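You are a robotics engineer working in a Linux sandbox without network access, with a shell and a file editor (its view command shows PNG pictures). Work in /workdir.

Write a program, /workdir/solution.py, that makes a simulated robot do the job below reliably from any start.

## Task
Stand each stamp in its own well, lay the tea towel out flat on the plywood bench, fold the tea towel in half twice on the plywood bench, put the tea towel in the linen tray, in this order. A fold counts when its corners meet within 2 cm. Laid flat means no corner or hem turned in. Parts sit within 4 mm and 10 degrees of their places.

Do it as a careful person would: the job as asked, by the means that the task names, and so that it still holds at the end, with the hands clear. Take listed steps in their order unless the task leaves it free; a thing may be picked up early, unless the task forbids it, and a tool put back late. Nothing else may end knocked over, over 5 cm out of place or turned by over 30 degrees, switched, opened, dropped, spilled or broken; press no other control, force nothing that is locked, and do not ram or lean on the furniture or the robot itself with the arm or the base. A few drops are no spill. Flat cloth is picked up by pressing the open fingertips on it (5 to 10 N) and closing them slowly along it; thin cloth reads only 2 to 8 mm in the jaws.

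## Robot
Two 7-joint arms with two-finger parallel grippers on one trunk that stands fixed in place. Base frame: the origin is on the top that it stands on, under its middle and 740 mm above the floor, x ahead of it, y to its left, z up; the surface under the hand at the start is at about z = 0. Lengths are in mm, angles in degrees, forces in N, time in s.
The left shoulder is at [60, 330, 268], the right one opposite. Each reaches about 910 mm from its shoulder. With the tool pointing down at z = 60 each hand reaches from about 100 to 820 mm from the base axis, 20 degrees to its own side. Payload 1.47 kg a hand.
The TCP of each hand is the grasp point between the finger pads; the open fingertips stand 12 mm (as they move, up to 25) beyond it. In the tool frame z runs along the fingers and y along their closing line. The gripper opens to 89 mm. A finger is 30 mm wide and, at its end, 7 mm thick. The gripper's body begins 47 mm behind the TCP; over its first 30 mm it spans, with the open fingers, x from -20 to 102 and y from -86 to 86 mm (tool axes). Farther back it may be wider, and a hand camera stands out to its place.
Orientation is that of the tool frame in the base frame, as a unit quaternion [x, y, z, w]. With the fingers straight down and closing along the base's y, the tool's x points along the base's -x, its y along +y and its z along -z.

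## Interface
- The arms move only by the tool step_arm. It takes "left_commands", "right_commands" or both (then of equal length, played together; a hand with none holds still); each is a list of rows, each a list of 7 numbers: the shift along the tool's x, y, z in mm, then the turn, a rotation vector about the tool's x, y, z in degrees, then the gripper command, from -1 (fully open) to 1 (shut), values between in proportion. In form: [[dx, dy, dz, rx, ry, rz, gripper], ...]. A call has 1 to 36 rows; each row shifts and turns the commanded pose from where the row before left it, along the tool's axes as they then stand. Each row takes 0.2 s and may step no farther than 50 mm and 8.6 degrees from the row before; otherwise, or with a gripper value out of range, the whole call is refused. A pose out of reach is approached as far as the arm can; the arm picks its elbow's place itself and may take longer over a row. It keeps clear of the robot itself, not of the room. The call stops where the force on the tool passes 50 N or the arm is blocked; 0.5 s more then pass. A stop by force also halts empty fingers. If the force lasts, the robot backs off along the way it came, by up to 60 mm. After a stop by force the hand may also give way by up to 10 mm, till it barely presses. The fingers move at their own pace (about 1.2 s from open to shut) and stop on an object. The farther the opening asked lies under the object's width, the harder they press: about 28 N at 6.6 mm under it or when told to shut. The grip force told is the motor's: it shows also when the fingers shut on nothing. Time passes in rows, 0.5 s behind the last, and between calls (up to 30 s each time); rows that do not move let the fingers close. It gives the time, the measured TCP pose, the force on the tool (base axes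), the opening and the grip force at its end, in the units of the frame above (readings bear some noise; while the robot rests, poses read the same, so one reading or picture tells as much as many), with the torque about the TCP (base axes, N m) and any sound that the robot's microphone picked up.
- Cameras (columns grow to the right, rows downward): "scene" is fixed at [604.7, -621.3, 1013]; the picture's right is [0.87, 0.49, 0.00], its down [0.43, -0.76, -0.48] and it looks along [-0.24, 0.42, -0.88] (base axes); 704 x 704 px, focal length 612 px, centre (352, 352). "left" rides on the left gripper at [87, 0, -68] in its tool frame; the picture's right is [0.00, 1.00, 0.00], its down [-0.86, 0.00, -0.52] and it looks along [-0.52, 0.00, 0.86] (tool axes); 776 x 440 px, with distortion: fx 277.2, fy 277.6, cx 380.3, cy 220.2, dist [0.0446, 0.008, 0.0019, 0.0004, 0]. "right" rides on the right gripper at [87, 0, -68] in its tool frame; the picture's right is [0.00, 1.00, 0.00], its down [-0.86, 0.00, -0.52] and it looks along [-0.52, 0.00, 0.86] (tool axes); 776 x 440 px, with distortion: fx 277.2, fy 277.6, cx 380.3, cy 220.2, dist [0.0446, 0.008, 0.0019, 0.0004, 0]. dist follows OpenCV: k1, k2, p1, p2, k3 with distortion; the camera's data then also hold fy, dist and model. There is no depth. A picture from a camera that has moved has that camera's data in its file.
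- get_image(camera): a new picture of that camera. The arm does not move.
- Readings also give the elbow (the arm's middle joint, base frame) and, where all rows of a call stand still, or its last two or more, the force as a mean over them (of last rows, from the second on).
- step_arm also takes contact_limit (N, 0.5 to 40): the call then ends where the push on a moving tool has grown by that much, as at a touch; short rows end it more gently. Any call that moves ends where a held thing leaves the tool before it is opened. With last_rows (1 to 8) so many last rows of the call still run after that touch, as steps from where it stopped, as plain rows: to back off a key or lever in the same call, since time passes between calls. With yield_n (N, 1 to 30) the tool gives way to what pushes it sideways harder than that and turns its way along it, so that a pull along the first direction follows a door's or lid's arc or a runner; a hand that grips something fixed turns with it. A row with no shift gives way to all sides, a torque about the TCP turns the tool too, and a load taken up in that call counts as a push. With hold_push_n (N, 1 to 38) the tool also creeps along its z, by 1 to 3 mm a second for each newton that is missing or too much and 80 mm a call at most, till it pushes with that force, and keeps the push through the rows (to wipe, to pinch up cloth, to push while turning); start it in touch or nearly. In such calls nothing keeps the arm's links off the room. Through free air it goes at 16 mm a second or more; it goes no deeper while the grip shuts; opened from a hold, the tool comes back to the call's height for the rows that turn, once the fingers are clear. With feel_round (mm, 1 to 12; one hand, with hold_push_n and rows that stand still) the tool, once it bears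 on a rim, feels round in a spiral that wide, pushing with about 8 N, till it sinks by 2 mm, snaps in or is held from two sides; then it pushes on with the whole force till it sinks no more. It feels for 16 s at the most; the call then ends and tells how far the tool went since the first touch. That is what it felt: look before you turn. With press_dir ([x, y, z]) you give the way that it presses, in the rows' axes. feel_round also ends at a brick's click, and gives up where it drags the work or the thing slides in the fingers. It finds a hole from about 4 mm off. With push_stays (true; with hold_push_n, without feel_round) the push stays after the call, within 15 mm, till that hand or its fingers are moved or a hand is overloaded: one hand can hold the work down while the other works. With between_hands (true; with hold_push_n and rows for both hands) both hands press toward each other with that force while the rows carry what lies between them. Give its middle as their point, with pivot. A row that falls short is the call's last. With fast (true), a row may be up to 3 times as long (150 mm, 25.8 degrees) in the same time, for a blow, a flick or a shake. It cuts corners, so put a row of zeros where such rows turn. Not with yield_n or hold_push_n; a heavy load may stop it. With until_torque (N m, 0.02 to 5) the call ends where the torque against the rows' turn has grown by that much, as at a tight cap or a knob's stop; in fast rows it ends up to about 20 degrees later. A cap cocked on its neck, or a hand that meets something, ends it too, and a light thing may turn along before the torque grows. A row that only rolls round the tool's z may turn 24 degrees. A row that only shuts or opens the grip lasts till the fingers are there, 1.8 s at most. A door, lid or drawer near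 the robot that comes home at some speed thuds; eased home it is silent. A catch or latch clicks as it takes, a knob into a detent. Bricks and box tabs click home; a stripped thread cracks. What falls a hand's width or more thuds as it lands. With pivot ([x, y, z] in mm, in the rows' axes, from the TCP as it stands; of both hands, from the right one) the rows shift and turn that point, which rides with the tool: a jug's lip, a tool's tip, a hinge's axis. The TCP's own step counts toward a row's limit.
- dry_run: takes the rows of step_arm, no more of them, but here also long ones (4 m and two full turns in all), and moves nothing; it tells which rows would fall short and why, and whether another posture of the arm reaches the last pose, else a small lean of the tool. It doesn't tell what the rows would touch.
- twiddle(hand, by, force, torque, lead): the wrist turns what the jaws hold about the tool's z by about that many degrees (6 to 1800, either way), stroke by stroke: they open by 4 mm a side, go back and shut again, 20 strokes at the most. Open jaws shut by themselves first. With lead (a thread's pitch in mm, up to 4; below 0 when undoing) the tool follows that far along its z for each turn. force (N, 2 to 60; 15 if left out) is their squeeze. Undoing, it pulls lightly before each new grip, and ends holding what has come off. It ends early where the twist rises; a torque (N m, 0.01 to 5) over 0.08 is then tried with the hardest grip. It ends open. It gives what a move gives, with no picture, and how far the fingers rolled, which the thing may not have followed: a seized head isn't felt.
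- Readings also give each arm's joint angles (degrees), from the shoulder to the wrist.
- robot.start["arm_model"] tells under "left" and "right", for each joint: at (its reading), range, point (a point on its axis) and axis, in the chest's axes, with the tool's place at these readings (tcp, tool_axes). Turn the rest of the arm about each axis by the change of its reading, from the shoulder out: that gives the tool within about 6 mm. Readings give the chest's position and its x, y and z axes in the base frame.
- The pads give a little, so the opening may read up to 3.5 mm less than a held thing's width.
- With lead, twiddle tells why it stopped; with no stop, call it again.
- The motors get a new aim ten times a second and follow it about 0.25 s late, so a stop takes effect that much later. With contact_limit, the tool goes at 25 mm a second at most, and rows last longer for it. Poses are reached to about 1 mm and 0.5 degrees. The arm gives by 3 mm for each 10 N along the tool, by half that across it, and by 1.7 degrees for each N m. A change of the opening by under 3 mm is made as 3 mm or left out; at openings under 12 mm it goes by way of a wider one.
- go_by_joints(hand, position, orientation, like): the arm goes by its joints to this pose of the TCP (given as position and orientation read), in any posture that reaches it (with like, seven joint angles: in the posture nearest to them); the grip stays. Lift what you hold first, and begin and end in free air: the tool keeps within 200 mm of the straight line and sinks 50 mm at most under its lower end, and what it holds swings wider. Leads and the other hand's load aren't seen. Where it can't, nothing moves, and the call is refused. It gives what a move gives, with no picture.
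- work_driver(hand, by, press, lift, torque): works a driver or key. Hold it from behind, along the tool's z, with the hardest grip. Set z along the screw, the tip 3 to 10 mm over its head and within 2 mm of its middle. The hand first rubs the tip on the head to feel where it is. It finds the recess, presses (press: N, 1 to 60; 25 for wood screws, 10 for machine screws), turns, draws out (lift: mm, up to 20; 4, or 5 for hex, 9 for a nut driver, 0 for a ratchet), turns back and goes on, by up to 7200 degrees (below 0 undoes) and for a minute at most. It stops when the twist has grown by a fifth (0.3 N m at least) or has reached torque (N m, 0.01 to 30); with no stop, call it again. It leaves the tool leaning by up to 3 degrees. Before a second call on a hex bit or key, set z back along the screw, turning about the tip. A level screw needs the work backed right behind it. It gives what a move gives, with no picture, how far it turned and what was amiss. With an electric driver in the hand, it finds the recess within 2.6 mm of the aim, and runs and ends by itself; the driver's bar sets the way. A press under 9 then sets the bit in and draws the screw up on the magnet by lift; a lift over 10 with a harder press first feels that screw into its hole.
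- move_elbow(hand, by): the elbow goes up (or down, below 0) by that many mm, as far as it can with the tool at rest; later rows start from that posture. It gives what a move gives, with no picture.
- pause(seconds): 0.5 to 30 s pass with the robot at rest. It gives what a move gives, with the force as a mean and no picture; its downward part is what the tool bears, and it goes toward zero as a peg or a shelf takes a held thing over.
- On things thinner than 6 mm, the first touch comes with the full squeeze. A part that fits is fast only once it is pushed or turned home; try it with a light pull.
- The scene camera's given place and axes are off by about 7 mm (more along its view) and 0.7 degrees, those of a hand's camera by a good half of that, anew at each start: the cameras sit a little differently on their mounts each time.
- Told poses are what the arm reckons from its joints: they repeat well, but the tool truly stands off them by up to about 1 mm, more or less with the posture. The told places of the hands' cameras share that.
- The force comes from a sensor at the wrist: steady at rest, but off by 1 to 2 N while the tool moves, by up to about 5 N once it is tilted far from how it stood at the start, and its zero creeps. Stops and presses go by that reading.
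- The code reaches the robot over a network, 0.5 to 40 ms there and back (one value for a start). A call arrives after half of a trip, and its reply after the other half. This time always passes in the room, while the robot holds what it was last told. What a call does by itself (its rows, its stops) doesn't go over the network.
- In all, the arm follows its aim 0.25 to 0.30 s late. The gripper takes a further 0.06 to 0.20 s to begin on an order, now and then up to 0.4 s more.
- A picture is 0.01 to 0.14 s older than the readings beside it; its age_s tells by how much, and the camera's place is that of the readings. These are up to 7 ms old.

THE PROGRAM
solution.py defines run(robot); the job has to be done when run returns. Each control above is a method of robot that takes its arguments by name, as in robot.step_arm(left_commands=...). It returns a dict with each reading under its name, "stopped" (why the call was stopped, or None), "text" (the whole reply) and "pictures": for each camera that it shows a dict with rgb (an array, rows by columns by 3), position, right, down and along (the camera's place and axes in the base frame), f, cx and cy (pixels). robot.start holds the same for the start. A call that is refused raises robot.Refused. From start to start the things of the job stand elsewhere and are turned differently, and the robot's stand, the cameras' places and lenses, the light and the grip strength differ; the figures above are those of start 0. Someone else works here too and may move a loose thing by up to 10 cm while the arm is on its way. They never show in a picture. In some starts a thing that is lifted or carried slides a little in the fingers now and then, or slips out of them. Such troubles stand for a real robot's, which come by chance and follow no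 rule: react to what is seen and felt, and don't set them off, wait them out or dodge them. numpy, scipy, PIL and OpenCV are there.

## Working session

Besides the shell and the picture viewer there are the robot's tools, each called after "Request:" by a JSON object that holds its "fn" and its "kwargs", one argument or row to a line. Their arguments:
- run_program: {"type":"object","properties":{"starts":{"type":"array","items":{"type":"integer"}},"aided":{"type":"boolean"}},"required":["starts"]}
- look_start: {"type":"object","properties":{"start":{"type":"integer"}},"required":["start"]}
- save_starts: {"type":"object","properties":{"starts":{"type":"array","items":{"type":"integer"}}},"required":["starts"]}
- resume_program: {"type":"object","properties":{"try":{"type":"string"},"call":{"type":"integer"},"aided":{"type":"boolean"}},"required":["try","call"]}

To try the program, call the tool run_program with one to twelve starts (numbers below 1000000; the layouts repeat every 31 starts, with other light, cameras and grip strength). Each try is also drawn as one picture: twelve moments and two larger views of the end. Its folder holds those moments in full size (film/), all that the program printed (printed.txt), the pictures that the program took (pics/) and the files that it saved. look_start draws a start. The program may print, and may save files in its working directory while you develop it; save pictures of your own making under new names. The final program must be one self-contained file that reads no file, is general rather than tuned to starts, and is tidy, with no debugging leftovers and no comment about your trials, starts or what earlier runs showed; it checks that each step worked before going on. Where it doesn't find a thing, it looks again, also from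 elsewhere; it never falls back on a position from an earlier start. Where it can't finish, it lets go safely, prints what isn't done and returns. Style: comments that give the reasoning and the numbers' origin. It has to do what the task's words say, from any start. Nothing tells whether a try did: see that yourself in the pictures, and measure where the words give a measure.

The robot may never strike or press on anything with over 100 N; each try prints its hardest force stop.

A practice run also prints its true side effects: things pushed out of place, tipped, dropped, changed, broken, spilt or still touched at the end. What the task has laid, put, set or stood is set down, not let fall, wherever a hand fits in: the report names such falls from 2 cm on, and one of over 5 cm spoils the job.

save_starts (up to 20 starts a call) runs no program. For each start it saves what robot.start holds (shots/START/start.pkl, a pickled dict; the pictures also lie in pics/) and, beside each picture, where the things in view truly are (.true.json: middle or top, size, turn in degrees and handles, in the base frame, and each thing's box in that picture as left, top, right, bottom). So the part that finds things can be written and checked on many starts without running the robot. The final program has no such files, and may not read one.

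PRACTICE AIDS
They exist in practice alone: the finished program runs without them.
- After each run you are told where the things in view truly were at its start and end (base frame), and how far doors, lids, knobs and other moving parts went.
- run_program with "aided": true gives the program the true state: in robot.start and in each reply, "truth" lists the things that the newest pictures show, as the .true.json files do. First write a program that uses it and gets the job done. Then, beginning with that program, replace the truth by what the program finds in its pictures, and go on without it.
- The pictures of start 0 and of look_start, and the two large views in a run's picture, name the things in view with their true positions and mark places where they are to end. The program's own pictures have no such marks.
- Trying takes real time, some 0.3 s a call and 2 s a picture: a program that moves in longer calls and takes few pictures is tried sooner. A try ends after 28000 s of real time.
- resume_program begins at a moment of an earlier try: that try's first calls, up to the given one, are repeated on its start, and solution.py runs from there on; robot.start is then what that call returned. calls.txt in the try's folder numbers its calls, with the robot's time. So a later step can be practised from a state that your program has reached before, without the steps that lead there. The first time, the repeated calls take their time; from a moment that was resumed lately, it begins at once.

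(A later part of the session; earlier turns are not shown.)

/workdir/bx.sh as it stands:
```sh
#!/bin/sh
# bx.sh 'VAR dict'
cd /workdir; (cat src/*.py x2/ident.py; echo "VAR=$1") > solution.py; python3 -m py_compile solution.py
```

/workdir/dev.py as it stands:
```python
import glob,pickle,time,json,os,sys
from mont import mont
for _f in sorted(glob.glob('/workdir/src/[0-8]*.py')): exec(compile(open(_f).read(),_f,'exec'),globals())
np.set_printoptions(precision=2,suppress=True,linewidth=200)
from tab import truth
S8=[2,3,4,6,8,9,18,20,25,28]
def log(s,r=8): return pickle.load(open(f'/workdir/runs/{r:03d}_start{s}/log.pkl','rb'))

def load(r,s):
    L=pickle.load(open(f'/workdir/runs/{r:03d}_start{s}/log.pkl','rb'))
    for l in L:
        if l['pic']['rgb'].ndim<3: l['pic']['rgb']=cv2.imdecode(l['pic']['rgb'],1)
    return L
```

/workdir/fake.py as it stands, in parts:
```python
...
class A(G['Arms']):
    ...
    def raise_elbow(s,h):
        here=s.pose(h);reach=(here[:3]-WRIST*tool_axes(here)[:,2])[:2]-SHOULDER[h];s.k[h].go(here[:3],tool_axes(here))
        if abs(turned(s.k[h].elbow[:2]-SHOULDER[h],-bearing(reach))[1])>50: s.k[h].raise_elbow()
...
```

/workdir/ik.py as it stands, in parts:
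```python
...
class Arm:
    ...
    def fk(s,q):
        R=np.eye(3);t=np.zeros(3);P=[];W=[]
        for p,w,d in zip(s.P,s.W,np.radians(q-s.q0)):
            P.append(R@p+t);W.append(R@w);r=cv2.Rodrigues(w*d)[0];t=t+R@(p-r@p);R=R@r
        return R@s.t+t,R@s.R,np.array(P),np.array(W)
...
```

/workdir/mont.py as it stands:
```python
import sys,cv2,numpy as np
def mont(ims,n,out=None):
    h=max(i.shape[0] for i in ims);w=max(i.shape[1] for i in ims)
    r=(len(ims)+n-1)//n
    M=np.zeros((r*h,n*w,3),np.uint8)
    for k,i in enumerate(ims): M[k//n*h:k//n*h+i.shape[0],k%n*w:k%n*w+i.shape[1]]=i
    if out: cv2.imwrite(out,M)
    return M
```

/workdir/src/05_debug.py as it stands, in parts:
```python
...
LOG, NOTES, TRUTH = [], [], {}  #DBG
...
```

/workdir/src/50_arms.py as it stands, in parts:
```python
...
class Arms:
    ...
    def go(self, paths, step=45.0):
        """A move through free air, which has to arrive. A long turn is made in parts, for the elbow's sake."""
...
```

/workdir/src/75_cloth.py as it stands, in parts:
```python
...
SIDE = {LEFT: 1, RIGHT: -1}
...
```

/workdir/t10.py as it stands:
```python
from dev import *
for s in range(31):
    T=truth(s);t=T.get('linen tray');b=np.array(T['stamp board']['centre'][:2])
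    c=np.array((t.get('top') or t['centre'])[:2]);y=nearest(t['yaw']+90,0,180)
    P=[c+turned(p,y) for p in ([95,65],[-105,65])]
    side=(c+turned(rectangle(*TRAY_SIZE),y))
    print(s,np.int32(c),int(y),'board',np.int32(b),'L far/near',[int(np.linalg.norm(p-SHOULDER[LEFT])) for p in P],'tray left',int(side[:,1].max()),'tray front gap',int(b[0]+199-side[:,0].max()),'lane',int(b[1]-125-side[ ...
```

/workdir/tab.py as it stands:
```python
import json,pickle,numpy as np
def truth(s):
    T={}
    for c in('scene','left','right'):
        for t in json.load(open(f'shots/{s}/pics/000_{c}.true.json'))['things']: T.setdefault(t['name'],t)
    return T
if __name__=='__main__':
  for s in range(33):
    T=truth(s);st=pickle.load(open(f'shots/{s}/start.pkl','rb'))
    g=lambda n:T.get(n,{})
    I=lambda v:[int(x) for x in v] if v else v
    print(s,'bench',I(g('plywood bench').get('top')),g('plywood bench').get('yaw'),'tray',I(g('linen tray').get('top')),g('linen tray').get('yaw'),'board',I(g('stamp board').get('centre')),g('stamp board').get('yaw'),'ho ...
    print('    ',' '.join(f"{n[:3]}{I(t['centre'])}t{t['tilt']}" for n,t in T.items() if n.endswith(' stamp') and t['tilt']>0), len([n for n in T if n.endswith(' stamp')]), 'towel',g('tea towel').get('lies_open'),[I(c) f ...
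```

```bash
cd /workdir; cat > sh1.py <<'E'
import glob,re,ast,numpy as np
for f in sorted(glob.glob('runs/*/notes.txt')):
    out=[]
    for l in open(f):
        m=re.match(r'\s*TRUTH (\S+) (\(.*\))\s*$',l)
        if not m: continue
        try: lo,tz,c=ast.literal_eval(m[2])
        except Exception: continue
        c=np.array(c,float);d=lambda i,j:np.linalg.norm(c[i]-c[j])
        if min(d(0,1),d(2,3))>425 and min(d(0,3),d(1,2))>295:
            n=np.cross(c[1]-c[0],c[3]-c[0]);n/=np.linalg.norm(n)
            out.append("%s:%+.0f(%s)"%(m[1],(d(0,2)-d(1,3))*.87,'U' if n[2]>.7 else 'D' if n[2]<-.7 else 'V'))
    if out: print(f.split('/')[1],' '.join(out[:14]))
E
python3 sh1.py | cut -c1-260 | tail -70
```

```text
015_start23 open:+20(U) S:+20(U)
015_start7 open:+23(D) S:+23(D)
016_start0 open:+18(D) iron:+27(D) ironed:+25(D) iron:+23(D) ironed:+27(D) S:+27(D)
016_start1 open:+25(U) S:+25(U)
016_start16 open:+29(U) S:+29(U)
016_start17 iron:+29(D) ironed:+28(D) ironed:+28(D) S:+28(D) open:+21(U) S:+21(U)
016_start18 open:+21(D) S:+21(D)
016_start22 iron:+22(U) ironed:+24(U) iron:+17(U) ironed:+24(U) S:+24(U) open:+25(D) S:+25(D) S:+25(D)
016_start30 iron:+18(U) ironed:+22(U) iron:+27(U) ironed:+24(U) S:+24(U)
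016_start5 open:+27(D) S:+27(D) S:+27(D)
016_start7 open:+20(D) S:+20(D) trouble:+20(D)
019_start15 open:+25(D) S:+25(D)
019_start16 open:+18(U) S:+18(U)
019_start18 open:+28(D) S:+28(D)
019_start30 open:+21(U) S:+21(U)
021_start1 open:+25(U) S:+25(U)
021_start30 open:+32(U) S:+32(U)
023_start22 open:+30(U) S:+30(U)
024_start0 open:+23(D) S:+23(D)
024_start32 open:+27(U) S:+27(U)
025_start1 open:+29(U) S:+29(U)
026_start0 hang:+21(V)
026_start1 open:+25(U) S:+25(U) held:+23(U) held:+22(U)
026_start18 open:+22(D) S:+22(D) held:+21(D) held:+21(D) hang:+23(V)
026_start22 open:+29(U) S:+29(U) hang:+27(V)
026_start31 hang:+28(V)
026_start32 open:+32(U) S:+32(U) hang:+30(V)
026_start36 hang:+26(V)
026_start57 hang:+25(V)
027_start0 hang:+21(V) S:+19(U) out:+18(U) beside:+18(U) held:+18(U) hang:+17(V)
027_start1 hang:+24(V) hang:+22(V) over:+13(D) S:+20(D) out:+19(D) beside:+20(D) held:+19(D) hang:+21(V)
027_start18 hang:+16(V) over:+15(D) S:+19(D) out:+13(D) beside:+13(D) held:+19(D) hang:+19(V)
027_start22 hang:+29(V) over:+19(U) S:+24(U) out:+25(U) beside:+25(U) held:+26(U) hang:+23(V)
027_start26 open:+20(D) S:+20(D) S:+20(D) held:+19(D) hang:+22(V)
027_start30 hang:+20(V) over:+19(U) S:+23(U) out:+22(U) beside:+22(U) held:+20(U) hang:+19(V)
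027_start31 hang:+21(V) hang:+17(V) S:+19(U) out:+15(U) beside:+16(U) held:+18(U) hang:+20(V)
027_start32 out:+26(U) beside:+26(U) held:+27(U) hang:+24(V)
027_start36 hang:+21(V) S:+18(D) out:+16(D) beside:+16(D) held:+18(D) hang:+17(V)
027_start49 over:+20(D) S:+21(D) out:+24(D) beside:+24(D) held:+23(D) hang:+17(V)
027_start5 S:+20(U)
027_start57 open:+31(U) S:+31(U) out:+23(U) beside:+23(U) held:+30(U)
028_start0 hang:+29(V) hang:+23(V) over:+24(U) S:+24(U) out:+22(U) beside:+22(U) held:+24(U) hang:+23(V)
028_start1 hang:+26(V) S:+26(U) out:+24(U) beside:+24(U) held:+26(U) hang:+20(V)
028_start18 hang:+24(V) over:+15(D) S:+23(D) out:+17(D) beside:+17(D) held:+22(D) hang:+18(V)
028_start22 hang:+26(V) S:+27(U) out:+27(U) beside:+27(U) held:+27(U) hang:+25(V)
028_start26 hang:+23(V) S:+24(U) out:+24(U) beside:+24(U) held:+25(U) hang:+21(V)
028_start30 hang:+25(V) hang:+27(V) hang:+22(V) over:+14(U) S:+21(U) out:+20(U) beside:+20(U) held:+20(U) hang:+19(V)
028_start31 hang:+29(V) hang:+24(V) S:+24(U) out:+22(U) beside:+22(U) held:+22(U) hang:+22(V)
028_start32 hang:+29(V) hang:+23(V) S:+23(D) out:+21(D) beside:+21(D) held:+22(D) hang:+22(V)
028_start36 over:+28(U) S:+24(U) out:+26(U) beside:+26(U) held:+25(U) hang:+25(V)
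028_start49 hang:+24(V) hang:+20(V) S:+20(U) out:+16(U) beside:+16(U) held:+20(U) hang:+20(V)
028_start5 hang:+26(V) hang:+21(V) over:+12(D) S:+23(D) out:+20(D) beside:+20(D) held:+21(D) hang:+19(V)
028_start57 hang:+18(V) hang:+22(V) S:+21(D) out:+18(D) beside:+18(D) held:+19(D) hang:+17(V)
029_start0 S:+21(D) hover:+21(D) S:+22(D) hover:+22(D) out:+19(D) held:+21(D)
029_start1 S:+21(U) hover:+21(U) S:+22(U) hover:+22(U) out:+23(U) held:+23(U)
029_start12 S:+14(D) hover:+14(D) S:+23(D) hover:+23(D) out:+17(D) held:+21(D)
029_start2 S:+21(U) hover:+21(U) S:+22(U) hover:+22(U) out:+23(U) held:+21(U)
029_start20 S:+23(U) hover:+23(U) out:+32(U) held:+29(U)
029_start27 S:+21(U) hover:+21(U) S:+22(U) hover:+22(U) out:+19(U) held:+23(U)
029_start3 S:+24(D) hover:+24(D) S:+25(D) hover:+25(D) out:+18(D) held:+23(D)
029_start7 S:+21(D) hover:+21(D) S:+27(D) hover:+27(D) out:+16(D) held:+24(D)
030_start2 flat:+22(U) pulled:+4(U) after:+9(U) pulled:-25(U) pulled:-60(U) pulled:-65(U)
```

```bash
cd /workdir; for s in 3 20 27; do echo "== $s"; awk '/EXP F1seen/{f=1} f' runs/029_start$s/notes.txt | awk '/EXP apex/{n++} n>0' | grep -E "^ +t |elbow|unw|TROUBLE|EXP (lay|F2)" | sed -E 's/ w[0-9.]+ F\[[^]]*\]//g' | cut -c1-230 > /tmp/o.txt; n=$(grep -n "EXP F2 " /tmp/o.txt | head -1 | cut -d: -f1); [ -z "$n" ] && n=$(grep -n "blocked" /tmp/o.txt | head -1 | cut -d: -f1); sed -n "$((n>9?n-9:1)),$((n+7))p" /tmp/o.txt; done
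```

```text
== 3
     t 393.0 #166 l[389.2, -99.6, 74.8, -300.7, 42.7, -21.8] E[177, 241, 526] r[371.1, -301.3, 74.5, -59.4, 42.7, 21.9] E[118, -364, 557] 
EXP lay [14,14] 0.5 side 2 over False (0, 0) low 3 [[10,1],[-12,7]]
     t 398.3 #168 l[355.5, -96.3, 35.3, -341.7, 17.4, -42.2] E[304, 345, 438] r[337.4, -297.1, 35.1, -18.3, 17.4, 42.2] E[28, -549, 466] 
     t 399.8 #170 l[359.9, -103.1, 41.7, -341.6, 17.4, -42.1] E[301, 342, 442] r[341.9, -290.3, 41.4, -18.3, 17.5, 42.2] E[26, -550, 464] 
     t 402.2 #171 l[359.8, -71.9, 72.8, -341.5, 17.5, -42.1] E[275, 378, 466] r[341.9, -321.5, 72.5, -18.3, 17.4, 42.2] E[-31, -567, 422] 
     t 403.8 #172 l[359.9, -71.9, 142.8, -341.5, 17.4, -42.0] E[224, 396, 506] r[342.0, -321.7, 142.6, -18.3, 17.4, 42.2] E[-67, -560, 406] 
EXP F2 D [5,3,-2] A [12,12,3] B [-161,-177,-2] MAX 256
     t 404.9 #174 l[359.8, -71.9, 170.1, -341.5, 17.4, -42.0] E[205, 405, 517] 
EXP unwound left [17.5, -23.8, 0.3, 128.2, 0.2, 75.5, -42.2]
     t 407.5 #175 l[400.2, 220.3, 300.7, -239.8, 0.1, -0.1] E[-7, 350, 557] 
     t 408.5 #176 r[342.0, -321.8, 170.0, -18.3, 17.4, 42.2] E[-74, -557, 406] 
EXP unwound right [-16.7, -26.8, -0.6, 117.4, -0.1, 89.2, 2.6]
     t 412.4 #177 r[379.7, -430.1, 380.8, -199.9, 0.3, -0.2] E[-22, -305, 553] 
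     t 414.6 #178 l[400.0, 220.0, 299.7, -240.0, 0.0, 0.0] E[-6, 351, 556] r[380.1, -430.0, 379.8, -200.0, -0.1, -0.0] E[-19, -306, 554] 
== 20
     t 437.7 #192 l[420.3, -24.1, 74.8, -300.6, 42.7, -21.8] E[183, 282, 534] r[410.5, -225.2, 74.4, -59.4, 42.7, 21.8] E[139, -349, 554] 
EXP lay [14,14] 0.5 side 5 over [-24,-26] (3, '[-25,-12]') low 2 [[28,1],[14,3]]
     t 441.2 #194 l[535.2, -26.2, 158.7, -270.0, 55.0, 0.1] E[211, 293, 522] r[525.5, -232.3, 158.8, -89.9, 55.0, 0.1] E[178, -373, 538] 
     t 445.1 #196 l[385.8, -21.2, 74.9, -300.6, 42.7, -21.9] E[162, 283, 543] r[395.2, -222.9, 74.4, -59.3, 42.8, 22.0] E[128, -344, 556] 
EXP lay [40,40] 0.5 side 5 over [4,0] (3, '[2,-11]') low 2 [[2,1],[-14,1]]
     t 452.6 #198 l[374.0, -22.0, 35.3, -341.6, 17.4, -42.1] E[285, 417, 443] r[386.9, -223.1, 35.3, -18.4, 17.4, 42.2] E[99, -582, 422] 
     t 454.0 #200 l[378.6, -28.7, 41.6, -341.5, 17.5, -42.1] E[284, 413, 446] r[391.3, -216.6, 41.8, -18.4, 17.3, 42.2] E[101, -579, 424] 
     t 456.4 #201 l[378.6, 2.9, 72.7, -341.6, 17.4, -42.0] E[247, 450, 465] r[391.2, -248.1, 73.0, -18.5, 17.3, 42.1] E[57, -581, 427] 
     t 458.0 #202 l[378.8, 3.2, 142.6, -341.6, 17.4, -42.0] E[198, 471, 489] r[391.3, -248.5, 143.1, -18.5, 17.2, 42.1] E[18, -574, 432] 
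EXP F2 D [-3,-21,-3] A [-1,-17,4] B [0,-7,4] MAX 21
     t 459.0 #204 l[378.8, 3.3, 170.0, -341.6, 17.4, -42.0] E[181, 478, 494] 
EXP unwound left [17.5, -23.6, 0.4, 128.0, 0.1, 75.6, -42.2]
     t 462.0 #205 l[400.1, 219.8, 300.3, -240.2, -0.2, -0.0] E[-6, 350, 558] 
     t 463.0 #206 r[391.2, -248.6, 170.0, -18.6, 17.2, 42.1] E[7, -574, 431] 
EXP unwound right [-16.9, -26.5, -0.3, 117.2, -0.1, 89.4, 2.7]
     t 466.8 #207 r[379.9, -430.4, 380.6, -199.9, 0.0, 0.0] E[-20, -306, 554] 
     t 468.9 #208 l[400.0, 220.0, 299.9, -240.0, -0.0, -0.0] E[-7, 350, 557] r[380.1, -429.9, 379.8, -200.0, -0.0, 0.0] E[-20, -306, 554] 
== 27
     t 535.6 #243 l[416.1, 41.2, 74.9, -300.7, 42.8, -21.9] E[157, 289, 545] r[422.7, -157.4, 74.6, -59.4, 42.8, 21.9] E[149, -339, 551] 
EXP lay [12,18] 0 side 7 over [-25,-30] (3, '[-27,-1]') low 2 [[38,-6],[17,-4]]
     t 539.2 #245 l[530.5, 52.4, 158.9, -270.0, 54.9, -0.0] E[188, 299, 534] r[537.6, -150.8, 159.0, -90.0, 55.0, 0.1] E[188, -364, 534] 
     t 543.2 #247 l[386.3, 39.5, 75.0, -300.7, 42.7, -22.0] E[139, 293, 552] r[404.7, -158.3, 74.7, -59.4, 42.7, 21.8] E[136, -335, 556] 
EXP lay [40,40] 0.5 side 7 over [3,-2] (3, '[1,-3]') low 2 [[11,-8],[-9,-6]]
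     t 550.8 #249 l[375.1, 38.2, 35.4, -341.7, 17.4, -42.2] E[252, 468, 447] r[398.2, -158.8, 35.4, -18.3, 17.5, 42.2] E[159, -572, 407] 
     t 552.2 #251 l[379.7, 31.9, 41.8, -341.6, 17.4, -42.1] E[252, 462, 454] r[403.1, -153.0, 41.9, -18.4, 17.4, 42.1] E[162, -567, 415] 
     t 554.6 #252 l[379.8, 63.6, 72.9, -341.5, 17.4, -42.0] E[203, 487, 476] r[403.1, -184.0, 73.4, -18.4, 17.2, 41.9] E[114, -582, 416] 
     t 555.5 #253 l[380.0, 65.5, 77.3, -341.3, 17.5, -41.7] E[200, 488, 478] r[402.7, -182.4, 78.3, -18.1, 16.7, 41.4] E[113, -582, 417] stopped in row 2 (right hand): the arm was blocked (forearm on something outside); the comman
EXP F2 D [6,-32,0] A [5,-23,3] B [0,-13,3] MAX 32
     t 557.0 #255 l[379.9, 65.8, 170.0, -341.3, 17.4, -41.6] E[123, 497, 506] 
EXP unwound left [17.5, -23.6, 0.4, 128.0, 0.1, 75.7, -42.2]
     t 560.0 #256 l[400.1, 220.2, 300.5, -240.0, -0.1, 0.1] E[-6, 350, 558] 
     t 561.7 #257 r[409.7, -167.9, 91.4, -17.6, 16.5, 41.4] E[123, -578, 420] stopped in row 2 (right hand): the arm was blocked (forearm on something outside); the commanded pose is now the measured one
EXP unwound right [-16.7, -26.5, -0.3, 117.1, -0.3, 89.4, 2.8]
     t 565.6 #258 r[380.3, -430.2, 380.7, -199.9, 0.0, 0.2] E[-19, -306, 553] 
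     t 567.7 #259 l[400.0, 220.2, 299.9, -240.0, 0.0, 0.0] E[-6, 349, 557] r[379.9, -430.0, 379.7, -200.0, -0.0, -0.1] E[-21, -306, 554] 
```

```bash
cd /workdir; cat fake.py | head -90; python3 t10.py | head -40
```

```text
# fake.py: run the experiment's later phases against a kinematic dummy, to catch plain errors
import sys,types,numpy as np
src=open('/workdir/solution.py').read();G={};exec(compile(src,'solution.py','exec'),G)
from dev import load,truth
from ik import Arm
globals().update({k:v for k,v in G.items() if k[0]!='_' and k!='load'})
class A(G['Arms']):
    def __init__(s):
        s.poses={h:PARKED[h].copy() for h in PARKED};s.mount={h:np.zeros(6) for h in PARKED};s.now={'stopped':None};s.rowsn=0
        s.robot=types.SimpleNamespace(get_image=lambda camera:LOG.append({}));s.k={h:Arm(h) for h in PARKED}
        for h in PARKED:
            t,R=s.k[h].fk(s.k[h].q)[:2];p0=pose_of(t,R,easy_yaw(h,t)+s.k[h].q[6]*SIDE[h],89)
            for u in np.linspace(0,1,40): p=p0+(PARKED[h]-p0)*u;s.k[h].go(p[:3],tool_axes(p))
    def width(s,h): return 4.0
    def step(s,paths,**o):
        bad={}
        for h,p in paths.items():
            for q in p:
                e=s.k[h].go(q[:3],tool_axes(q));el=s.k[h].elbow
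                if e[0]>2 or e[1]>1.5 or el[0]<-100: bad[h]=(np.int32(changed(q,back=-TIP)[:6]).tolist(),np.int32(e).tolist(),np.int32(s.k[h].q).tolist(),np.int32(el).tolist())
            s.poses[h]=np.array(p[-1]);s.rowsn+=len(p)
        if '-v' in sys.argv: print(X.get('name'),*[(h[0],np.int32(s.tip(h)).tolist(),np.int32(s.poses[h][3:]).tolist(),np.int32(s.k[h].q).tolist(),np.int32(s.k[h].elbow).tolist()) for h in paths])
        if bad: print('   BAD',X.get('name'),bad)
    def raise_elbow(s,h):
        here=s.pose(h);reach=(here[:3]-WRIST*tool_axes(here)[:,2])[:2]-SHOULDER[h];s.k[h].go(here[:3],tool_axes(here))
        if abs(turned(s.k[h].elbow[:2]-SHOULDER[h],-bearing(reach))[1])>50: s.k[h].raise_elbow()
    def wound(s,h): return abs(s.k[h].q[2])>55
    def unwind(s,h,aim):
        easy,sign=easy_yaw(h,aim),SIDE[h];s.k[h].q=np.array([-sign*(easy+180),-10,0,120,0,70,sign*(aim[3]-easy)],float);s.k[h].go(aim[:3],tool_axes(aim),40);s.poses[h]=changed(aim,opening=s.poses[h][6])
        if '-v' in sys.argv: print('UNWOUND',h,np.int32(s.k[h].q))
0 [ 386 -426] 21 board [406 305] L far/near [768, 760] tray left -274 tray front gap 47 lane 454
1 [ 459 -359] 25 board [456 355] L far/near [746, 728] tray left -201 tray front gap 21 lane 431
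2 [ 420 -326] -9 board [406 305] L far/near [763, 634] tray left -197 tray front gap 27 lane 377
3 [ 370 -462] -9 board [406 205] L far/near [850, 743] tray left -333 tray front gap 77 lane 413
4 [ 439 -366] -4 board [456 255] L far/near [797, 683] tray left -248 tray front gap 66 lane 378
5 [ 386 -414] -12 board [406 305] L far/near [822, 699] tray left -279 tray front gap 57 lane 459
6 [ 335 -369] -6 board [356 255] L far/near [746, 648] tray left -247 tray front gap 67 lane 377
7 [ 483 -491] 5 board [456 205] L far/near [906, 826] tray left -371 tray front gap 20 lane 451
8 [ 418 -377] -23 board [456 255] L far/near [830, 670] tray left -222 tray front gap 63 lane 352
9 [ 469 -347] 8 board [456 255] L far/near [776, 693] tray left -220 tray front gap 29 lane 350
10 [ 375 -453] 23 board [406 205] L far/near [782, 788] tray left -298 tray front gap 56 lane 378
11 [ 411 -422] 12 board [456 255] L far/near [795, 748] tray left -287 tray front gap 82 lane 417
12 [ 301 -426] 27 board [356 255] L far/near [718, 755] tray left -265 tray front gap 78 lane 395
13 [ 428 -390] 14 board [456 255] L far/near [774, 726] tray left -251 tray front gap 62 lane 381
14 [ 456 -316] 4 board [456 305] L far/near [752, 654] tray left -198 tray front gap 49 lane 378
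15 [ 441 -463] 16 board [456 255] L far/near [838, 803] tray left -320 tray front gap 47 lane 450
16 [ 458 -445] 14 board [456 255] L far/near [836, 788] tray left -306 tray front gap 32 lane 436
17 [ 437 -484] -1 board [456 205] L far/near [887, 795] tray left -374 tray front gap 73 lane 454
18 [ 315 -377] 11 board [356 355] L far/near [709, 677] tray left -244 tray front gap 79 lane 474
19 [ 395 -401] 22 board [406 305] L far/near [749, 741] tray left -247 tray front gap 37 lane 427
20 [ 418 -323] -15 board [456 255] L far/near [771, 625] tray left -182 tray front gap 71 lane 312
21 [ 416 -408] -12 board [456 255] L far/near [834, 705] tray left -273 tray front gap 77 lane 403
22 [ 410 -373] -10 board [456 355] L far/near [797, 672] tray left -242 tray front gap 85 lane 472
23 [ 358 -465] 2 board [406 205] L far/near [825, 758] tray left -352 tray front gap 100 lane 432
24 [ 419 -474] 31 board [456 255] L far/near [809, 836] tray left -308 tray front gap 58 lane 438
25 [ 397 -365] -9 board [406 205] L far/near [781, 660] tray left -236 tray front gap 50 lane 316
26 [ 357 -434] 7 board [406 305] L far/near [787, 735] tray left -309 tray front gap 93 lane 489
27 [ 445 -329] -24 board [456 355] L far/near [809, 640] tray left -172 tray front gap 36 lane 402
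28 [ 372 -340] 25 board [406 255] L far/near [680, 682] tray left -182 tray front gap 58 lane 312
29 [ 408 -337] 23 board [406 305] L far/near [702, 686] tray left -182 tray front gap 23 lane 362
30 [ 447 -416] 11 board [456 305] L far/near [812, 752] tray left -283 tray front gap 47 lane 463
```

```bash
cd /workdir; ls runs/029_start27 runs/029_start27/film | head -40; ls shots | head -60 | tr '\n' ' '; cat ik.py | head -70
```

```text
runs/029_start27:
calls.txt
film
film.png
log.pkl
notes.txt
pics
printed.txt
solution.py

runs/029_start27/film:
00_0s.png
01_37s.png
02_62s.png
03_108s.png
04_165s.png
05_230s.png
06_280s.png
07_372s.png
08_480s.png
09_587s.png
10_654s.png
11_702s.png
0 1 10 11 12 13 14 15 16 17 18 19 2 20 21 22 23 24 25 26 27 28 29 3 30 31 32 33 34 35 36 37 38 39 4 49 5 53 57 6 61 7 8 9 # offline arm model for the kinematic dummy
import pickle,numpy as np,cv2
M=pickle.load(open('/workdir/shots/0/start.pkl','rb'))['arm_model']
class Arm:
    def __init__(s,h):
        m=M[h];s.q0=np.array(m['at']);s.q=s.q0.copy();s.rg=np.array(m['range']);s.P=np.array(m['point'])+[0,0,268];s.W=np.array(m['axis']);s.W/=np.linalg.norm(s.W,axis=1)[:,None]
        s.rg[3,0]=19;s.t=np.array(m['tcp'])+[0,0,268];s.R=np.array(m['tool_axes']).T
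    def fk(s,q):
        R=np.eye(3);t=np.zeros(3);P=[];W=[]
        for p,w,d in zip(s.P,s.W,np.radians(q-s.q0)):
            P.append(R@p+t);W.append(R@w);r=cv2.Rodrigues(w*d)[0];t=t+R@(p-r@p);R=R@r
        return R@s.t+t,R@s.R,np.array(P),np.array(W)
    def go(s,pos,axes,n=12):
        for i in range(n):
            t,R,P,W=s.fk(s.q);e=np.r_[pos-t,200*cv2.Rodrigues(axes@R.T)[0].ravel()]
            J=np.r_[np.cross(W,t-P).T,200*W.T];free=np.ones(7)
            for k in range(2):
                Jf=J*free;dq=Jf.T@np.linalg.solve(Jf@Jf.T+60*np.eye(6),e)
                free=free*~(((s.q>=s.rg[:,1]-1)&(dq>0))|((s.q<=s.rg[:,0]+1)&(dq<0)))
            s.q=np.clip(s.q+np.clip(np.degrees(dq),-8,8),s.rg[:,0]+1,s.rg[:,1]-1)
            if np.linalg.norm(e)<.3: break
        t,R,P,W=s.fk(s.q);s.elbow=P[3];return np.linalg.norm(pos-t),np.degrees(np.linalg.norm(cv2.Rodrigues(axes@R.T)[0]))
    def raise_elbow(s):
        t0,R0=s.fk(s.q)[:2]
        for i in range(40):
            t,R,P,W=s.fk(s.q);J=np.r_[np.cross(W,t-P).T,200*W.T];n=np.linalg.svd(J)[2][-1];g=sum(n[k]*np.cross(W[k],P[3]-P[k])[2] for k in range(3))
            s.q=s.q+n*np.clip(g/20,-3,3);s.go(t0,R0,3)
```

View /workdir/runs/029_start27/film.png

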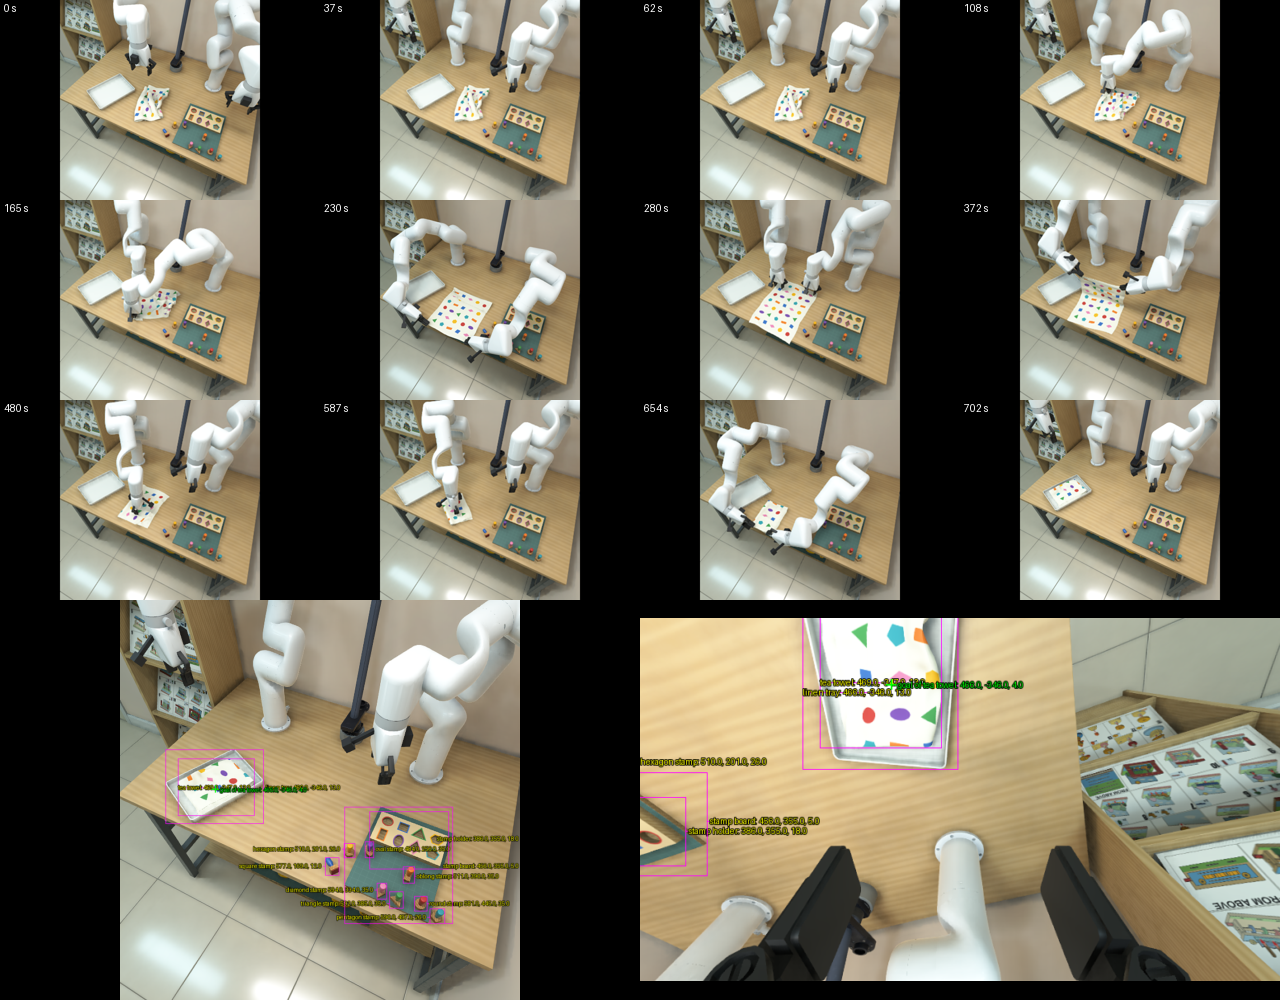

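```bash
cd /workdir; ./bx.sh '{}'; cat > e1.py <<'E'
from fake import *
import pickle
L=pickle.load(open('runs/029_start27/log.pkl','rb'))
print(Arm('left').rg.tolist())
e=[l for l in L if l.get('tag') in('check','laid','folded','apex')]
k=[i for i,l in enumerate(e) if l['tag']=='laid'][1]
for l in e[k-2:k+2]:
    n=l['now'];print(l['tag'],n['left_joint angles'],n['left_elbow'],n['right_joint angles'],n['right_elbow'])
for l in e[k-1:k+1]:
  n=l['now']
  for h in SIDE:
    a=Arm(h);a.q=np.array(n[h+'_joint angles']);t,R=a.fk(a.q)[:2];a.go(t,R);print(h,np.int32(a.q),np.int32(a.elbow));a.raise_elbow();print('   raised',np.int32(a.q),np.int32(a.elbow),a.go(t,R))
E
python3 e1.py
```

```text
[[-175.0, 175.0], [-116.0, 118.0], [-175.0, 175.0], [19.0, 181.0], [-175.0, 175.0], [-95.0, 178.0], [-175.0, 175.0]]
apex [13.0, 16.0, 1.2, 120.8, 72.1, 56.1, -126.9] [188.1, 299.2, 534.9] [-25.7, 17.0, 28.8, 122.2, 58.8, 58.5, -127.8] [188.2, -364.0, 534.9]
check [19.7, 6.9, 8.7, 145.2, 88.6, 39.2, -162.5] [139.1, 293.1, 552.9] [-24.8, 5.2, 31.3, 148.3, 69.7, 47.9, -164.3] [136.0, -335.0, 556.0]
laid [-47.6, 48.9, 70.5, 154.1, 12.3, -5.4, -157.1] [252.9, 468.1, 447.0] [-78.6, 57.7, 68.6, 153.4, -33.0, 16.9, -138.2] [159.0, -572.9, 407.9]
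folded [-62.7, 42.9, 82.4, 156.5, 10.9, 4.7, -153.1] [200.0, 488.0, 478.0] [-89.6, 57.6, 80.2, 153.6, -30.4, 27.0, -137.9] [113.0, -582.0, 417.0]
left [  19    6    8  145   88   39 -162] [138 293 552]
   raised [  20    6    8  145   88   39 -162] [138 292 552] (np.float64(7.280674533076191e-12), np.float64(0.0))
right [ -24    5   31  148   69   47 -164] [ 136 -335  555]
   raised [ -23    5   30  148   69   48 -164] [ 135 -334  555] (np.float64(1.9967439291753424e-11), np.float64(0.0))
left [ -47   48   70  154   12   -5 -157] [253 468 447]
   raised [ -46   48   73  153   27   -5 -169] [253 463 450] (np.float64(8.281110212981396e-09), np.float64(0.0))
right [ -78   57   68  153  -33   16 -138] [ 158 -573  408]
   raised [ -72   42   73  154   17   14 -174] [ 171 -514  473] (np.float64(0.00011682508227590597), np.float64(0.0))
```

```bash
cd /workdir; for s in 0 1 2 3 7 12 20 27; do echo "== $s"; grep -E "^(EXP (jaws|out|F1 |F2 |T )|TROUBLE)" runs/029_start$s/notes.txt | head -22 | cut -c1-150; done
```

```text
== 0
EXP out 18 20 [[4,0],[-2,2]] true [[-3,-2],[0,-2]]
EXP jaws l 1.6 [[8,0,-15]]
EXP jaws r 1.6 [[1,0,-24]]
EXP out 18 21 [[-1,0],[2,2]] true [[-1,0],[-2,0]]
EXP jaws l 2.0 [[0,0,-23]]
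EXP jaws r 2.0 [[2,-1,-26]]
EXP F1 left [3,-3,2] right [28,11,19]
EXP out 11 13 [[4,-3],[0,-3]] true [[22,-12],[30,172]]
EXP jaws l 2.9 [[-23,-13,5],[-20,-41,51]]
EXP jaws r 0.0 []
TROUBLE 1 the fingers didn't get hold of the tea towel
EXP out 10 13 [[2,1],[0,1]] true [[-7,8],[1,191]]
EXP jaws l 2.0 [[14,0,-18],[-17,-19,52]]
EXP jaws r 3.6 []
EXP F2 D [2,-1,-1] A [54,-2,-1] B [-96,-179,23] MAX 233
TROUBLE 2 the tea towel doesn't lie folded
TROUBLE 0 the tea towel couldn't be laid flat
TROUBLE 0 the tea towel couldn't be laid flat
TROUBLE 0 the fingers didn't get hold of the tea towel
TROUBLE 0 the left arm fell short
TROUBLE 0 the fingers didn't get hold of the tea towel
TROUBLE 0 the tea towel couldn't be laid flat
== 1
EXP out 18 20 [[-3,0],[0,1]] true [[2,1],[-2,1]]
EXP jaws l 2.0 [[2,-1,-21]]
EXP jaws r 2.3 [[3,-1,-21]]
EXP out 18 21 [[1,-1],[-4,-3]] true [[-3,-1],[1,1]]
EXP jaws l 2.0 [[3,1,-20]]
EXP jaws r 1.7 [[0,1,-20]]
EXP F1 left [4,-5,0] right [-16,-4,1]
EXP out 8 12 [[-2,1],[0,1]] true [[2,3],[0,210]]
EXP jaws l 2.6 [[3,0,-25],[9,1,-17]]
EXP jaws r 2.6 []
EXP F2 D [0,-24,-1] A [3,-17,3] B [-1,-9,5] MAX 23
EXP out 3 4 [[-1,2],[0,1]] true [[-2,3],[-11,149]]
EXP jaws l 3.6 [[7,1,-32],[-15,-10,-25],[2,3,-29],[-11,2,-35]]
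EXP jaws r 6.3 []
EXP T D [-54,-100,0] A [-18,2,6] B [-9,-6,5] MAX 113
== 2
EXP out 17 21 [[-3,0],[-1,1]] true [[-2,0],[-2,2]]
EXP jaws l 1.9 [[-1,0,-21]]
EXP jaws r 1.9 [[-1,0,-22]]
EXP out 20 21 [[-2,0],[-4,1]] true [[-3,2],[1,2]]
EXP jaws l 1.5 [[-3,-1,-26]]
EXP jaws r 1.5 [[0,1,-22]]
EXP F1 left [21,-1,0] right [-7,3,1]
EXP out 11 13 [[0,1],[0,0]] true [[-1,-1],[-5,213]]
EXP jaws l 2.7 [[4,1,-27],[2,3,-23]]
EXP jaws r 2.3 []
EXP F2 D [0,-25,0] A [-8,-15,3] B [-8,-10,3] MAX 25
EXP out 4 4 [[4,-4],[-2,-7]] true [[-5,8],[-7,151]]
EXP jaws l 4.6 [[10,3,-38],[-17,-3,-38],[8,5,-23],[-4,4,-31]]
EXP jaws r 12.5 []
EXP T D [-17,-3,1] A [-12,-9,3] B [-4,-19,3] MAX 20
== 3
EXP out 19 21 [[1,1],[-4,2]] true [[-2,-1],[2,-1]]
EXP jaws l 2.6 [[-3,-1,-26]]
EXP jaws r 1.9 [[2,1,-16]]
EXP out 19 22 [[-1,-1],[0,0]] true [[-2,-1],[-3,-2]]
EXP jaws l 1.6 [[-2,0,-24]]
EXP jaws r 1.6 [[0,0,-26]]
EXP F1 left [-3,-6,3] right [21,0,4]
EXP out 11 13 [[1,0],[0,1]] true [[-3,9],[-2,201]]
EXP jaws l 2.9 [[-11,0,-21],[-7,-25,17]]
EXP jaws r 3.5 []
EXP F2 D [5,3,-2] A [12,12,3] B [-161,-177,-2] MAX 256
TROUBLE 2 the tea towel doesn't lie folded
TROUBLE 0 the tea towel couldn't be laid flat
TROUBLE 0 the tea towel couldn't be laid flat
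TROUBLE 0 the fingers didn't get hold of the tea towel
TROUBLE 0 the fingers didn't get hold of the tea towel
TROUBLE 0 the fingers didn't get hold of the tea towel
TROUBLE 0 the fingers didn't get hold of the tea towel
TROUBLE 0 the fingers didn't get hold of the tea towel
== 7
EXP out 19 21 [[3,0],[-1,1]] true [[-2,-2],[-1,0]]
EXP jaws l 2.0 [[6,0,-19]]
EXP jaws r 2.0 [[0,0,-20]]
EXP out 18 22 [[-2,-1],[1,0]] true [[-3,-4],[-3,1]]
EXP jaws l 1.5 [[-7,0,-25]]
EXP jaws r 2.0 [[0,1,-24]]
EXP F1 left [-13,2,11] right [21,5,0]
EXP out 10 13 [[-1,1],[-1,0]] true [[-1,8],[2,205]]
EXP jaws l 2.9 [[0,0,-43],[-5,1,11]]
EXP jaws r 2.9 []
EXP F2 D [-4,11,-3] A [-1,23,-1] B [-12,-19,12] MAX 45
EXP out 4 4 [[1,3],[3,2]] true [[16,-3],[2,144]]
EXP jaws l 3.3 [[19,-9,23],[2,3,-13],[-19,-63,23],[-4,0,-6]]
EXP jaws r 3.3 []
EXP T D [-91,-124,-9] A [30,-23,-6] B [7,-3,11] MAX 157
== 12
EXP out 19 22 [[1,2],[-2,3]] true [[-3,-1],[-2,0]]
EXP jaws l 0.0 [[-20,-33,1]]
EXP jaws r 1.6 [[-1,0,-20]]
TROUBLE 0 the fingers didn't get hold of the tea towel
EXP out 19 22 [[0,1],[1,2]] true [[-2,-1],[0,1]]
EXP jaws l 0.0 [[-18,-31,0]]
EXP jaws r 1.9 [[1,1,-19]]
TROUBLE 0 the fingers didn't get hold of the tea towel
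EXP out 19 22 [[-2,0],[0,0]] true [[-2,0],[-4,0]]
EXP jaws l 1.9 [[0,0,-20]]
EXP jaws r 1.6 [[-1,0,-21]]
EXP out 19 22 [[-2,0],[2,1]] true [[0,1],[-3,1]]
EXP jaws l 1.6 [[-1,0,-24]]
EXP jaws r 1.9 [[2,-1,-22]]
EXP F1 left [-14,2,2] right [23,4,4]
EXP out 11 14 [[2,0],[0,0]] true [[-4,11],[0,203]]
EXP jaws l 1.9 [[5,1,-35],[-15,-31,23]]
EXP jaws r 3.2 []
EXP F2 D [-3,10,-2] A [11,15,1] B [-180,-162,-2] MAX 261
TROUBLE 2 the tea towel doesn't lie folded
TROUBLE 0 stopped in row 3 (right hand): the held thing left the tool; the commanded pose is now the measured one
TROUBLE 0 the fingers didn't get hold of the tea towel
== 20
TROUBLE 0 stopped in row 13 (left hand): the arm was blocked (forearm on something outside); the commanded pose is now the measure
EXP out 15 15 [[-5,0],[-1,1]] true [[2,-4],[0,3]]
EXP jaws l 2.0 [[0,0,-20]]
EXP jaws r 2.0 [[3,1,-20]]
EXP out 22 24 [[0,0],[-4,0]] true [[-5,-3],[-3,7]]
EXP jaws l 2.0 [[-1,0,-21]]
EXP jaws r 2.0 [[-5,0,-19]]
EXP F1 left [13,2,4] right [-24,5,0]
EXP out 12 13 [[-2,2],[1,1]] true [[1,-1],[-7,205]]
EXP jaws l 2.4 [[4,1,-23],[4,3,-16]]
EXP jaws r 3.6 []
EXP F2 D [-3,-21,-3] A [-1,-17,4] B [0,-7,4] MAX 21
EXP out 4 4 [[2,0],[0,-1]] true [[-1,-3],[1,156]]
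EXP jaws l 12.5 [[-18,-2,-27],[-15,-25,-11],[7,7,-27],[-3,8,-31]]
EXP jaws r 12.0 []
EXP T D [-35,-113,-12] A [4,-12,15] B [21,-19,4] MAX 118
== 27
EXP out 17 20 [[-1,-2],[0,0]] true [[1,0],[-3,3]]
EXP jaws l 2.0 [[4,-2,-22]]
EXP jaws r 2.0 [[1,-2,-22]]
EXP out 22 24 [[-1,1],[-2,1]] true [[0,2],[0,2]]
EXP jaws l 2.0 [[2,-1,-26]]
EXP jaws r 1.6 [[-1,0,-21]]
EXP F1 left [21,-7,5] right [-16,0,9]
EXP out 12 13 [[-1,-1],[-1,1]] true [[2,5],[0,208]]
EXP jaws l 2.8 [[6,-1,-29],[6,0,-18]]
EXP jaws r 2.8 []
EXP F2 D [6,-32,0] A [5,-23,3] B [0,-13,3] MAX 32
EXP out 3 3 [[-2,3],[0,3]] true [[-1,1],[-3,143]]
EXP jaws l 4.0 [[11,-3,-24],[-14,-22,-24],[5,-1,-17],[-8,-3,-30]]
EXP jaws r 10.0 []
EXP T D [-25,-66,0] A [-20,4,4] B [-8,-16,2] MAX 70
```

```bash
cd /workdir; cat > e2.py <<'E'
import pickle,numpy as np
from dev import truth
for s in (0,1,2,3,7,12,20,27):
    L=pickle.load(open('runs/029_start%d/log.pkl'%s,'rb'));F=truth(s)['stamp board']['centre'][0]+199;n=0
    for l in L:
        if l.get('tag') in('out','held') and 'tea towel' in l['truth']:
            c=np.array(l['truth']['tea towel']['own_corners'])-[F,0,0];c=c[c[:,0]>-25];c=c[np.argsort(-c[:,1])]
            if l['tag']=='out': print(s,'out ',np.int32(np.round(c)).tolist());n+=1
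        if n>4: break
E
python3 e2.py
```

```text
0 out  [[14, 95, -27], [23, -215, -14]]
0 out  [[27, 96, -6], [26, -212, -12]]
0 out  [[18, -4, -55], [1, -40, -62]]
0 out  [[21, 19, -14], [11, -16, -31]]
1 out  [[23, 137, -19], [24, -174, -16]]
1 out  [[26, 134, -13], [23, -177, -16]]
1 out  [[19, 59, -26], [22, 47, -25]]
1 out  [[19, 26, 4], [11, 24, -1], [32, 23, -12], [28, 21, 3]]
2 out  [[24, 80, -8], [26, -227, -9]]
2 out  [[24, 80, -8], [24, -226, -13]]
2 out  [[26, -6, -18], [23, -11, -14]]
2 out  [[12, -34, -3], [29, -36, -21], [22, -43, -4], [28, -46, -6]]
3 out  [[14, -4, -26], [22, -315, -19]]
3 out  [[28, -7, -9], [22, -316, -17]]
3 out  [[14, -81, -28], [14, -107, -27]]
7 out  [[16, -8, -27], [20, -319, -20]]
7 out  [[26, -15, -1], [18, -315, -23]]
7 out  [[22, -84, -22], [11, -108, -31]]
7 out  [[22, -123, -50], [21, -128, -75], [2, -128, -63], [34, -137, -26]]
12 out  [[11, 32, -27], [23, -279, -15]]
12 out  [[12, 31, -26], [20, -279, -24]]
12 out  [[16, 31, -22], [22, -281, -16]]
12 out  [[27, 30, -12], [23, -277, -21]]
12 out  [[24, -44, -20], [13, -71, -30]]
20 out  [[17, 42, -20], [26, -264, -12]]
20 out  [[25, 43, 3], [16, -260, -15]]
20 out  [[24, -40, -19], [20, -55, -16]]
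20 out  [[19, -74, -9], [25, -74, -16], [24, -75, -29], [11, -76, -11]]
27 out  [[25, 103, -14], [22, -204, -12]]
27 out  [[25, 104, -10], [26, -200, -5]]
27 out  [[27, 23, -14], [26, 9, -13]]
27 out  [[3, -10, 1], [12, -11, 4], [28, -16, -16], [21, -16, 3]]
```

```bash
cd /workdir; cat > e3.py <<'E'
import pickle,numpy as np,glob,re,sys
for d in sorted(glob.glob('runs/02[789]_start*')):
    try: L=pickle.load(open(d+'/log.pkl','rb'))
    except Exception: continue
    lay=[l.strip() for l in open(d+'/notes.txt') if l.startswith(('EXP lay ','EXP F1 '))]
    k=[i for i,l in enumerate(lay) if l.startswith('EXP F1')]
    out=[]
    for l in L:
        if l.get('tag')=='F1' and 'tea towel' in l['truth']:
            c=np.array(l['truth']['tea towel']['own_corners']);m=np.array((l['truth']['tea towel'].get('centre') or l['truth']['tea towel']['top']))
            if c[:,2].min()<-2: continue
            # pairs (0,1) and (3,2) meet; upper is the higher pair
            up=[0,3] if c[[0,3],2].mean()>c[[1,2],2].mean() else [1,2];lo=[1,2] if up[0]==0 else [0,3]
            a=c[lo[0],:2]-c[lo[1],:2];a/=np.linalg.norm(a);u=np.array([a[1],-a[0]]);u*=np.sign(u@(c[:,:2].mean(0)-m[:2]))
            out.append((np.int32(np.round((c[up,:2]-c[lo,:2])@u)).tolist(),np.int32(np.round((c[up,:2]-c[lo,:2])@a)).tolist()))
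    if k: print(d[5:],lay[k[0]-1][8:60],'|',lay[k[0]][7:],'|',out[:2])
E
python3 e3.py
```

```text
027_start0 -12,90,1] [13,-5,0] [-8,-2,4] [25,-312,-2] | [-12,90,1] [13,-5,0] [-8,-2,4] [25,-312,-2] | [([-8, 13], [1, 6]), ([-8, 13], [0, 7])]
027_start1 2,199,3] [-9,-5,0] [8,4,1] [5,-315,-3] | [2,199,3] [-9,-5,0] [8,4,1] [5,-315,-3] | [([-9, 8], [-5, 4]), ([-9, 8], [-4, 4])]
027_start18 6,118,1] [1,-1,2] [7,-1,10] [-27,-309,0] | [6,118,1] [1,-1,2] [7,-1,10] [-27,-309,0] | [([7, 1], [0, 1]), ([7, 1], [0, 1])]
027_start22 -22,118,1] [7,0,5] [1,1,1] [23,-311,0] | [-22,118,1] [7,0,5] [1,1,1] [23,-311,0] | [([7, 1], [-1, 1]), ([8, 1], [-1, 2])]
027_start26 8,85,1] [5,-6,1] [20,0,5] [-26,-311,0] | [8,85,1] [5,-6,1] [20,0,5] [-26,-311,0] | [([5, 20], [-6, 2]), ([5, 21], [-6, 2])]
027_start30 -12,47,1] [12,-1,2] [-2,0,2] [19,-311,0] | [-12,47,1] [12,-1,2] [-2,0,2] [19,-311,0] | [([12, -2], [-2, 0]), ([12, -4], [-4, 1])]
027_start31 -10,83,4] [9,-6,-3] [-11,-2,2] [22,-312,-3] | [-10,83,4] [9,-6,-3] [-11,-2,2] [22,-312,-3] | [([11, -9], [-2, -6]), ([12, -9], [-3, -6])]
027_start32 -21,159,1] [6,-2,2] [-4,2,1] [35,-312,0] | [-21,159,1] [6,-2,2] [-4,2,1] [35,-312,0] | [([6, -4], [-3, 2]), ([7, -4], [-3, 3])]
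027_start36 6,118,1] [6,-11,1] [17,-4,-3] [-10,-313,0] | [6,118,1] [6,-11,1] [17,-4,-3] [-10,-313,0] | [([-6, -17], [11, 4]), ([5, 13], [-11, -3])]
027_start49 22,88,-7] [4,-1,-2] [25,4,-5] [-38,-308,8] | [22,88,-7] [4,-1,-2] [25,4,-5] [-38,-308,8] | []
027_start57 -8,92,1] [40,-11,-27] [20,7,2] [11,-312,0] | [-8,92,1] [40,-11,-27] [20,7,2] [11,-312,0] | []
028_start0 -11,80,8] [27,-1,-16] [0,-2,2] [17,-305,-7] | [-11,80,8] [27,-1,-16] [0,-2,2] [17,-305,-7] | [([0, -27], [-1, 0])]
028_start1 -24,125,1] [23,-2,0] [5,-2,1] [10,-309,0] | [-24,125,1] [23,-2,0] [5,-2,1] [10,-309,0] | [([23, 5], [-3, -2]), ([31, 4], [-6, -3])]
028_start18 -2,131,1] [-2,-1,2] [4,-3,1] [-16,-309,0] | [-2,131,1] [-2,-1,2] [4,-3,1] [-16,-309,0] | [([4, -2], [3, 1]), ([10, -2], [0, 2])]
028_start22 -20,99,1] [10,1,4] [-1,0,1] [13,-309,0] | [-20,99,1] [10,1,4] [-1,0,1] [13,-309,0] | [([10, -1], [1, 0]), ([11, -2], [0, -2])]
028_start26 -20,82,1] [7,1,2] [-3,-1,2] [27,-308,0] | [-20,82,1] [7,1,2] [-3,-1,2] [27,-308,0] | [([7, -3], [0, -1]), ([8, -3], [0, 0])]
028_start30 -20,48,1] [16,-4,1] [-1,-7,1] [24,-308,0] | [-20,48,1] [16,-4,1] [-1,-7,1] [24,-308,0] | [([16, -2], [-5, -7]), ([16, -1], [-4, -5])]
028_start31 -18,92,6] [32,-3,-12] [5,-1,1] [25,-308,-6] | [-18,92,6] [32,-3,-12] [5,-1,1] [25,-308,-6] | [([-4, -33], [-1, -2])]
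028_start32 6,165,1] [-6,-4,3] [1,0,2] [-21,-312,0] | [6,165,1] [-6,-4,3] [1,0,2] [-21,-312,0] | [([-6, 1], [-4, 0]), ([-8, 5], [-4, 3])]
028_start36 -18,97,1] [22,0,0] [7,0,1] [13,-308,0] | [-18,97,1] [22,0,0] [7,0,1] [13,-308,0] | [([22, 7], [-1, 0]), ([25, 6], [-1, -2])]
028_start49 -16,103,2] [6,-1,-1] [-9,4,4] [26,-310,-2] | [-16,103,2] [6,-1,-1] [-9,4,4] [26,-310,-2] | [([-9, 6], [-5, 1]), ([-10, 12], [-4, 3])]
028_start5 2,124,5] [-10,2,-1] [9,3,3] [-22,-309,-4] | [2,124,5] [-10,2,-1] [9,3,3] [-22,-309,-4] | [([-10, 9], [1, 4]), ([-11, 10], [1, 4])]
028_start57 1,96,1] [4,0,1] [26,2,-2] [-17,-309,0] | [1,96,1] [4,0,1] [26,2,-2] [-17,-309,0] | [([-4, -26], [0, -2]), ([4, 28], [1, 3])]
029_start0 [40,-15] 0.5 side -22 over [-15,37] (5, '[9,-10]') l | left [3,-3,2] right [28,11,19] | [([29, 3], [-10, 4]), ([29, 3], [-10, 4])]
029_start1 [-15,40] 0.5 side 22 over [22,-28] (5, '[-5,13]') lo | left [4,-5,0] right [-16,-4,1] | [([4, -16], [-5, -5]), ([4, -16], [-5, -5])]
029_start12 [40,-6] 0.5 side -21 over [-26,24] (5, '[-3,-9]') lo | left [-14,2,2] right [23,4,4] | [([23, -14], [-4, -2]), ([26, -14], [-5, -3])]
029_start2 [-5,40] 0.5 side 17 over [30,-19] (5, '[3,11]') low  | left [21,-1,0] right [-7,3,1] | [([21, -7], [-1, 3]), ([21, -7], [-1, 3])]
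029_start20 [-15,40] 0.5 side 24 over [34,-26] (4, '[-4,11]') lo | left [13,2,4] right [-24,5,0] | [([13, -24], [2, 5]), ([13, -20], [2, 6])]
029_start27 [-15,40] 0.5 side 19 over [30,-24] (4, '[-4,9]') low | left [21,-7,5] right [-16,0,9] | [([-31, 14], [5, 2])]
029_start3 [40,-15] 0.5 side -27 over [-21,36] (5, '[6,-11]') l | left [-3,-6,3] right [21,0,4] | [([21, -3], [0, 6]), ([28, -3], [-2, 5])]
029_start7 [40,-15] 0.5 side -26 over [-30,36] (5, '[0,-11]') l | left [-13,2,11] right [21,5,0] | [([21, -13], [-5, -2]), ([21, -13], [-5, -2])]
```

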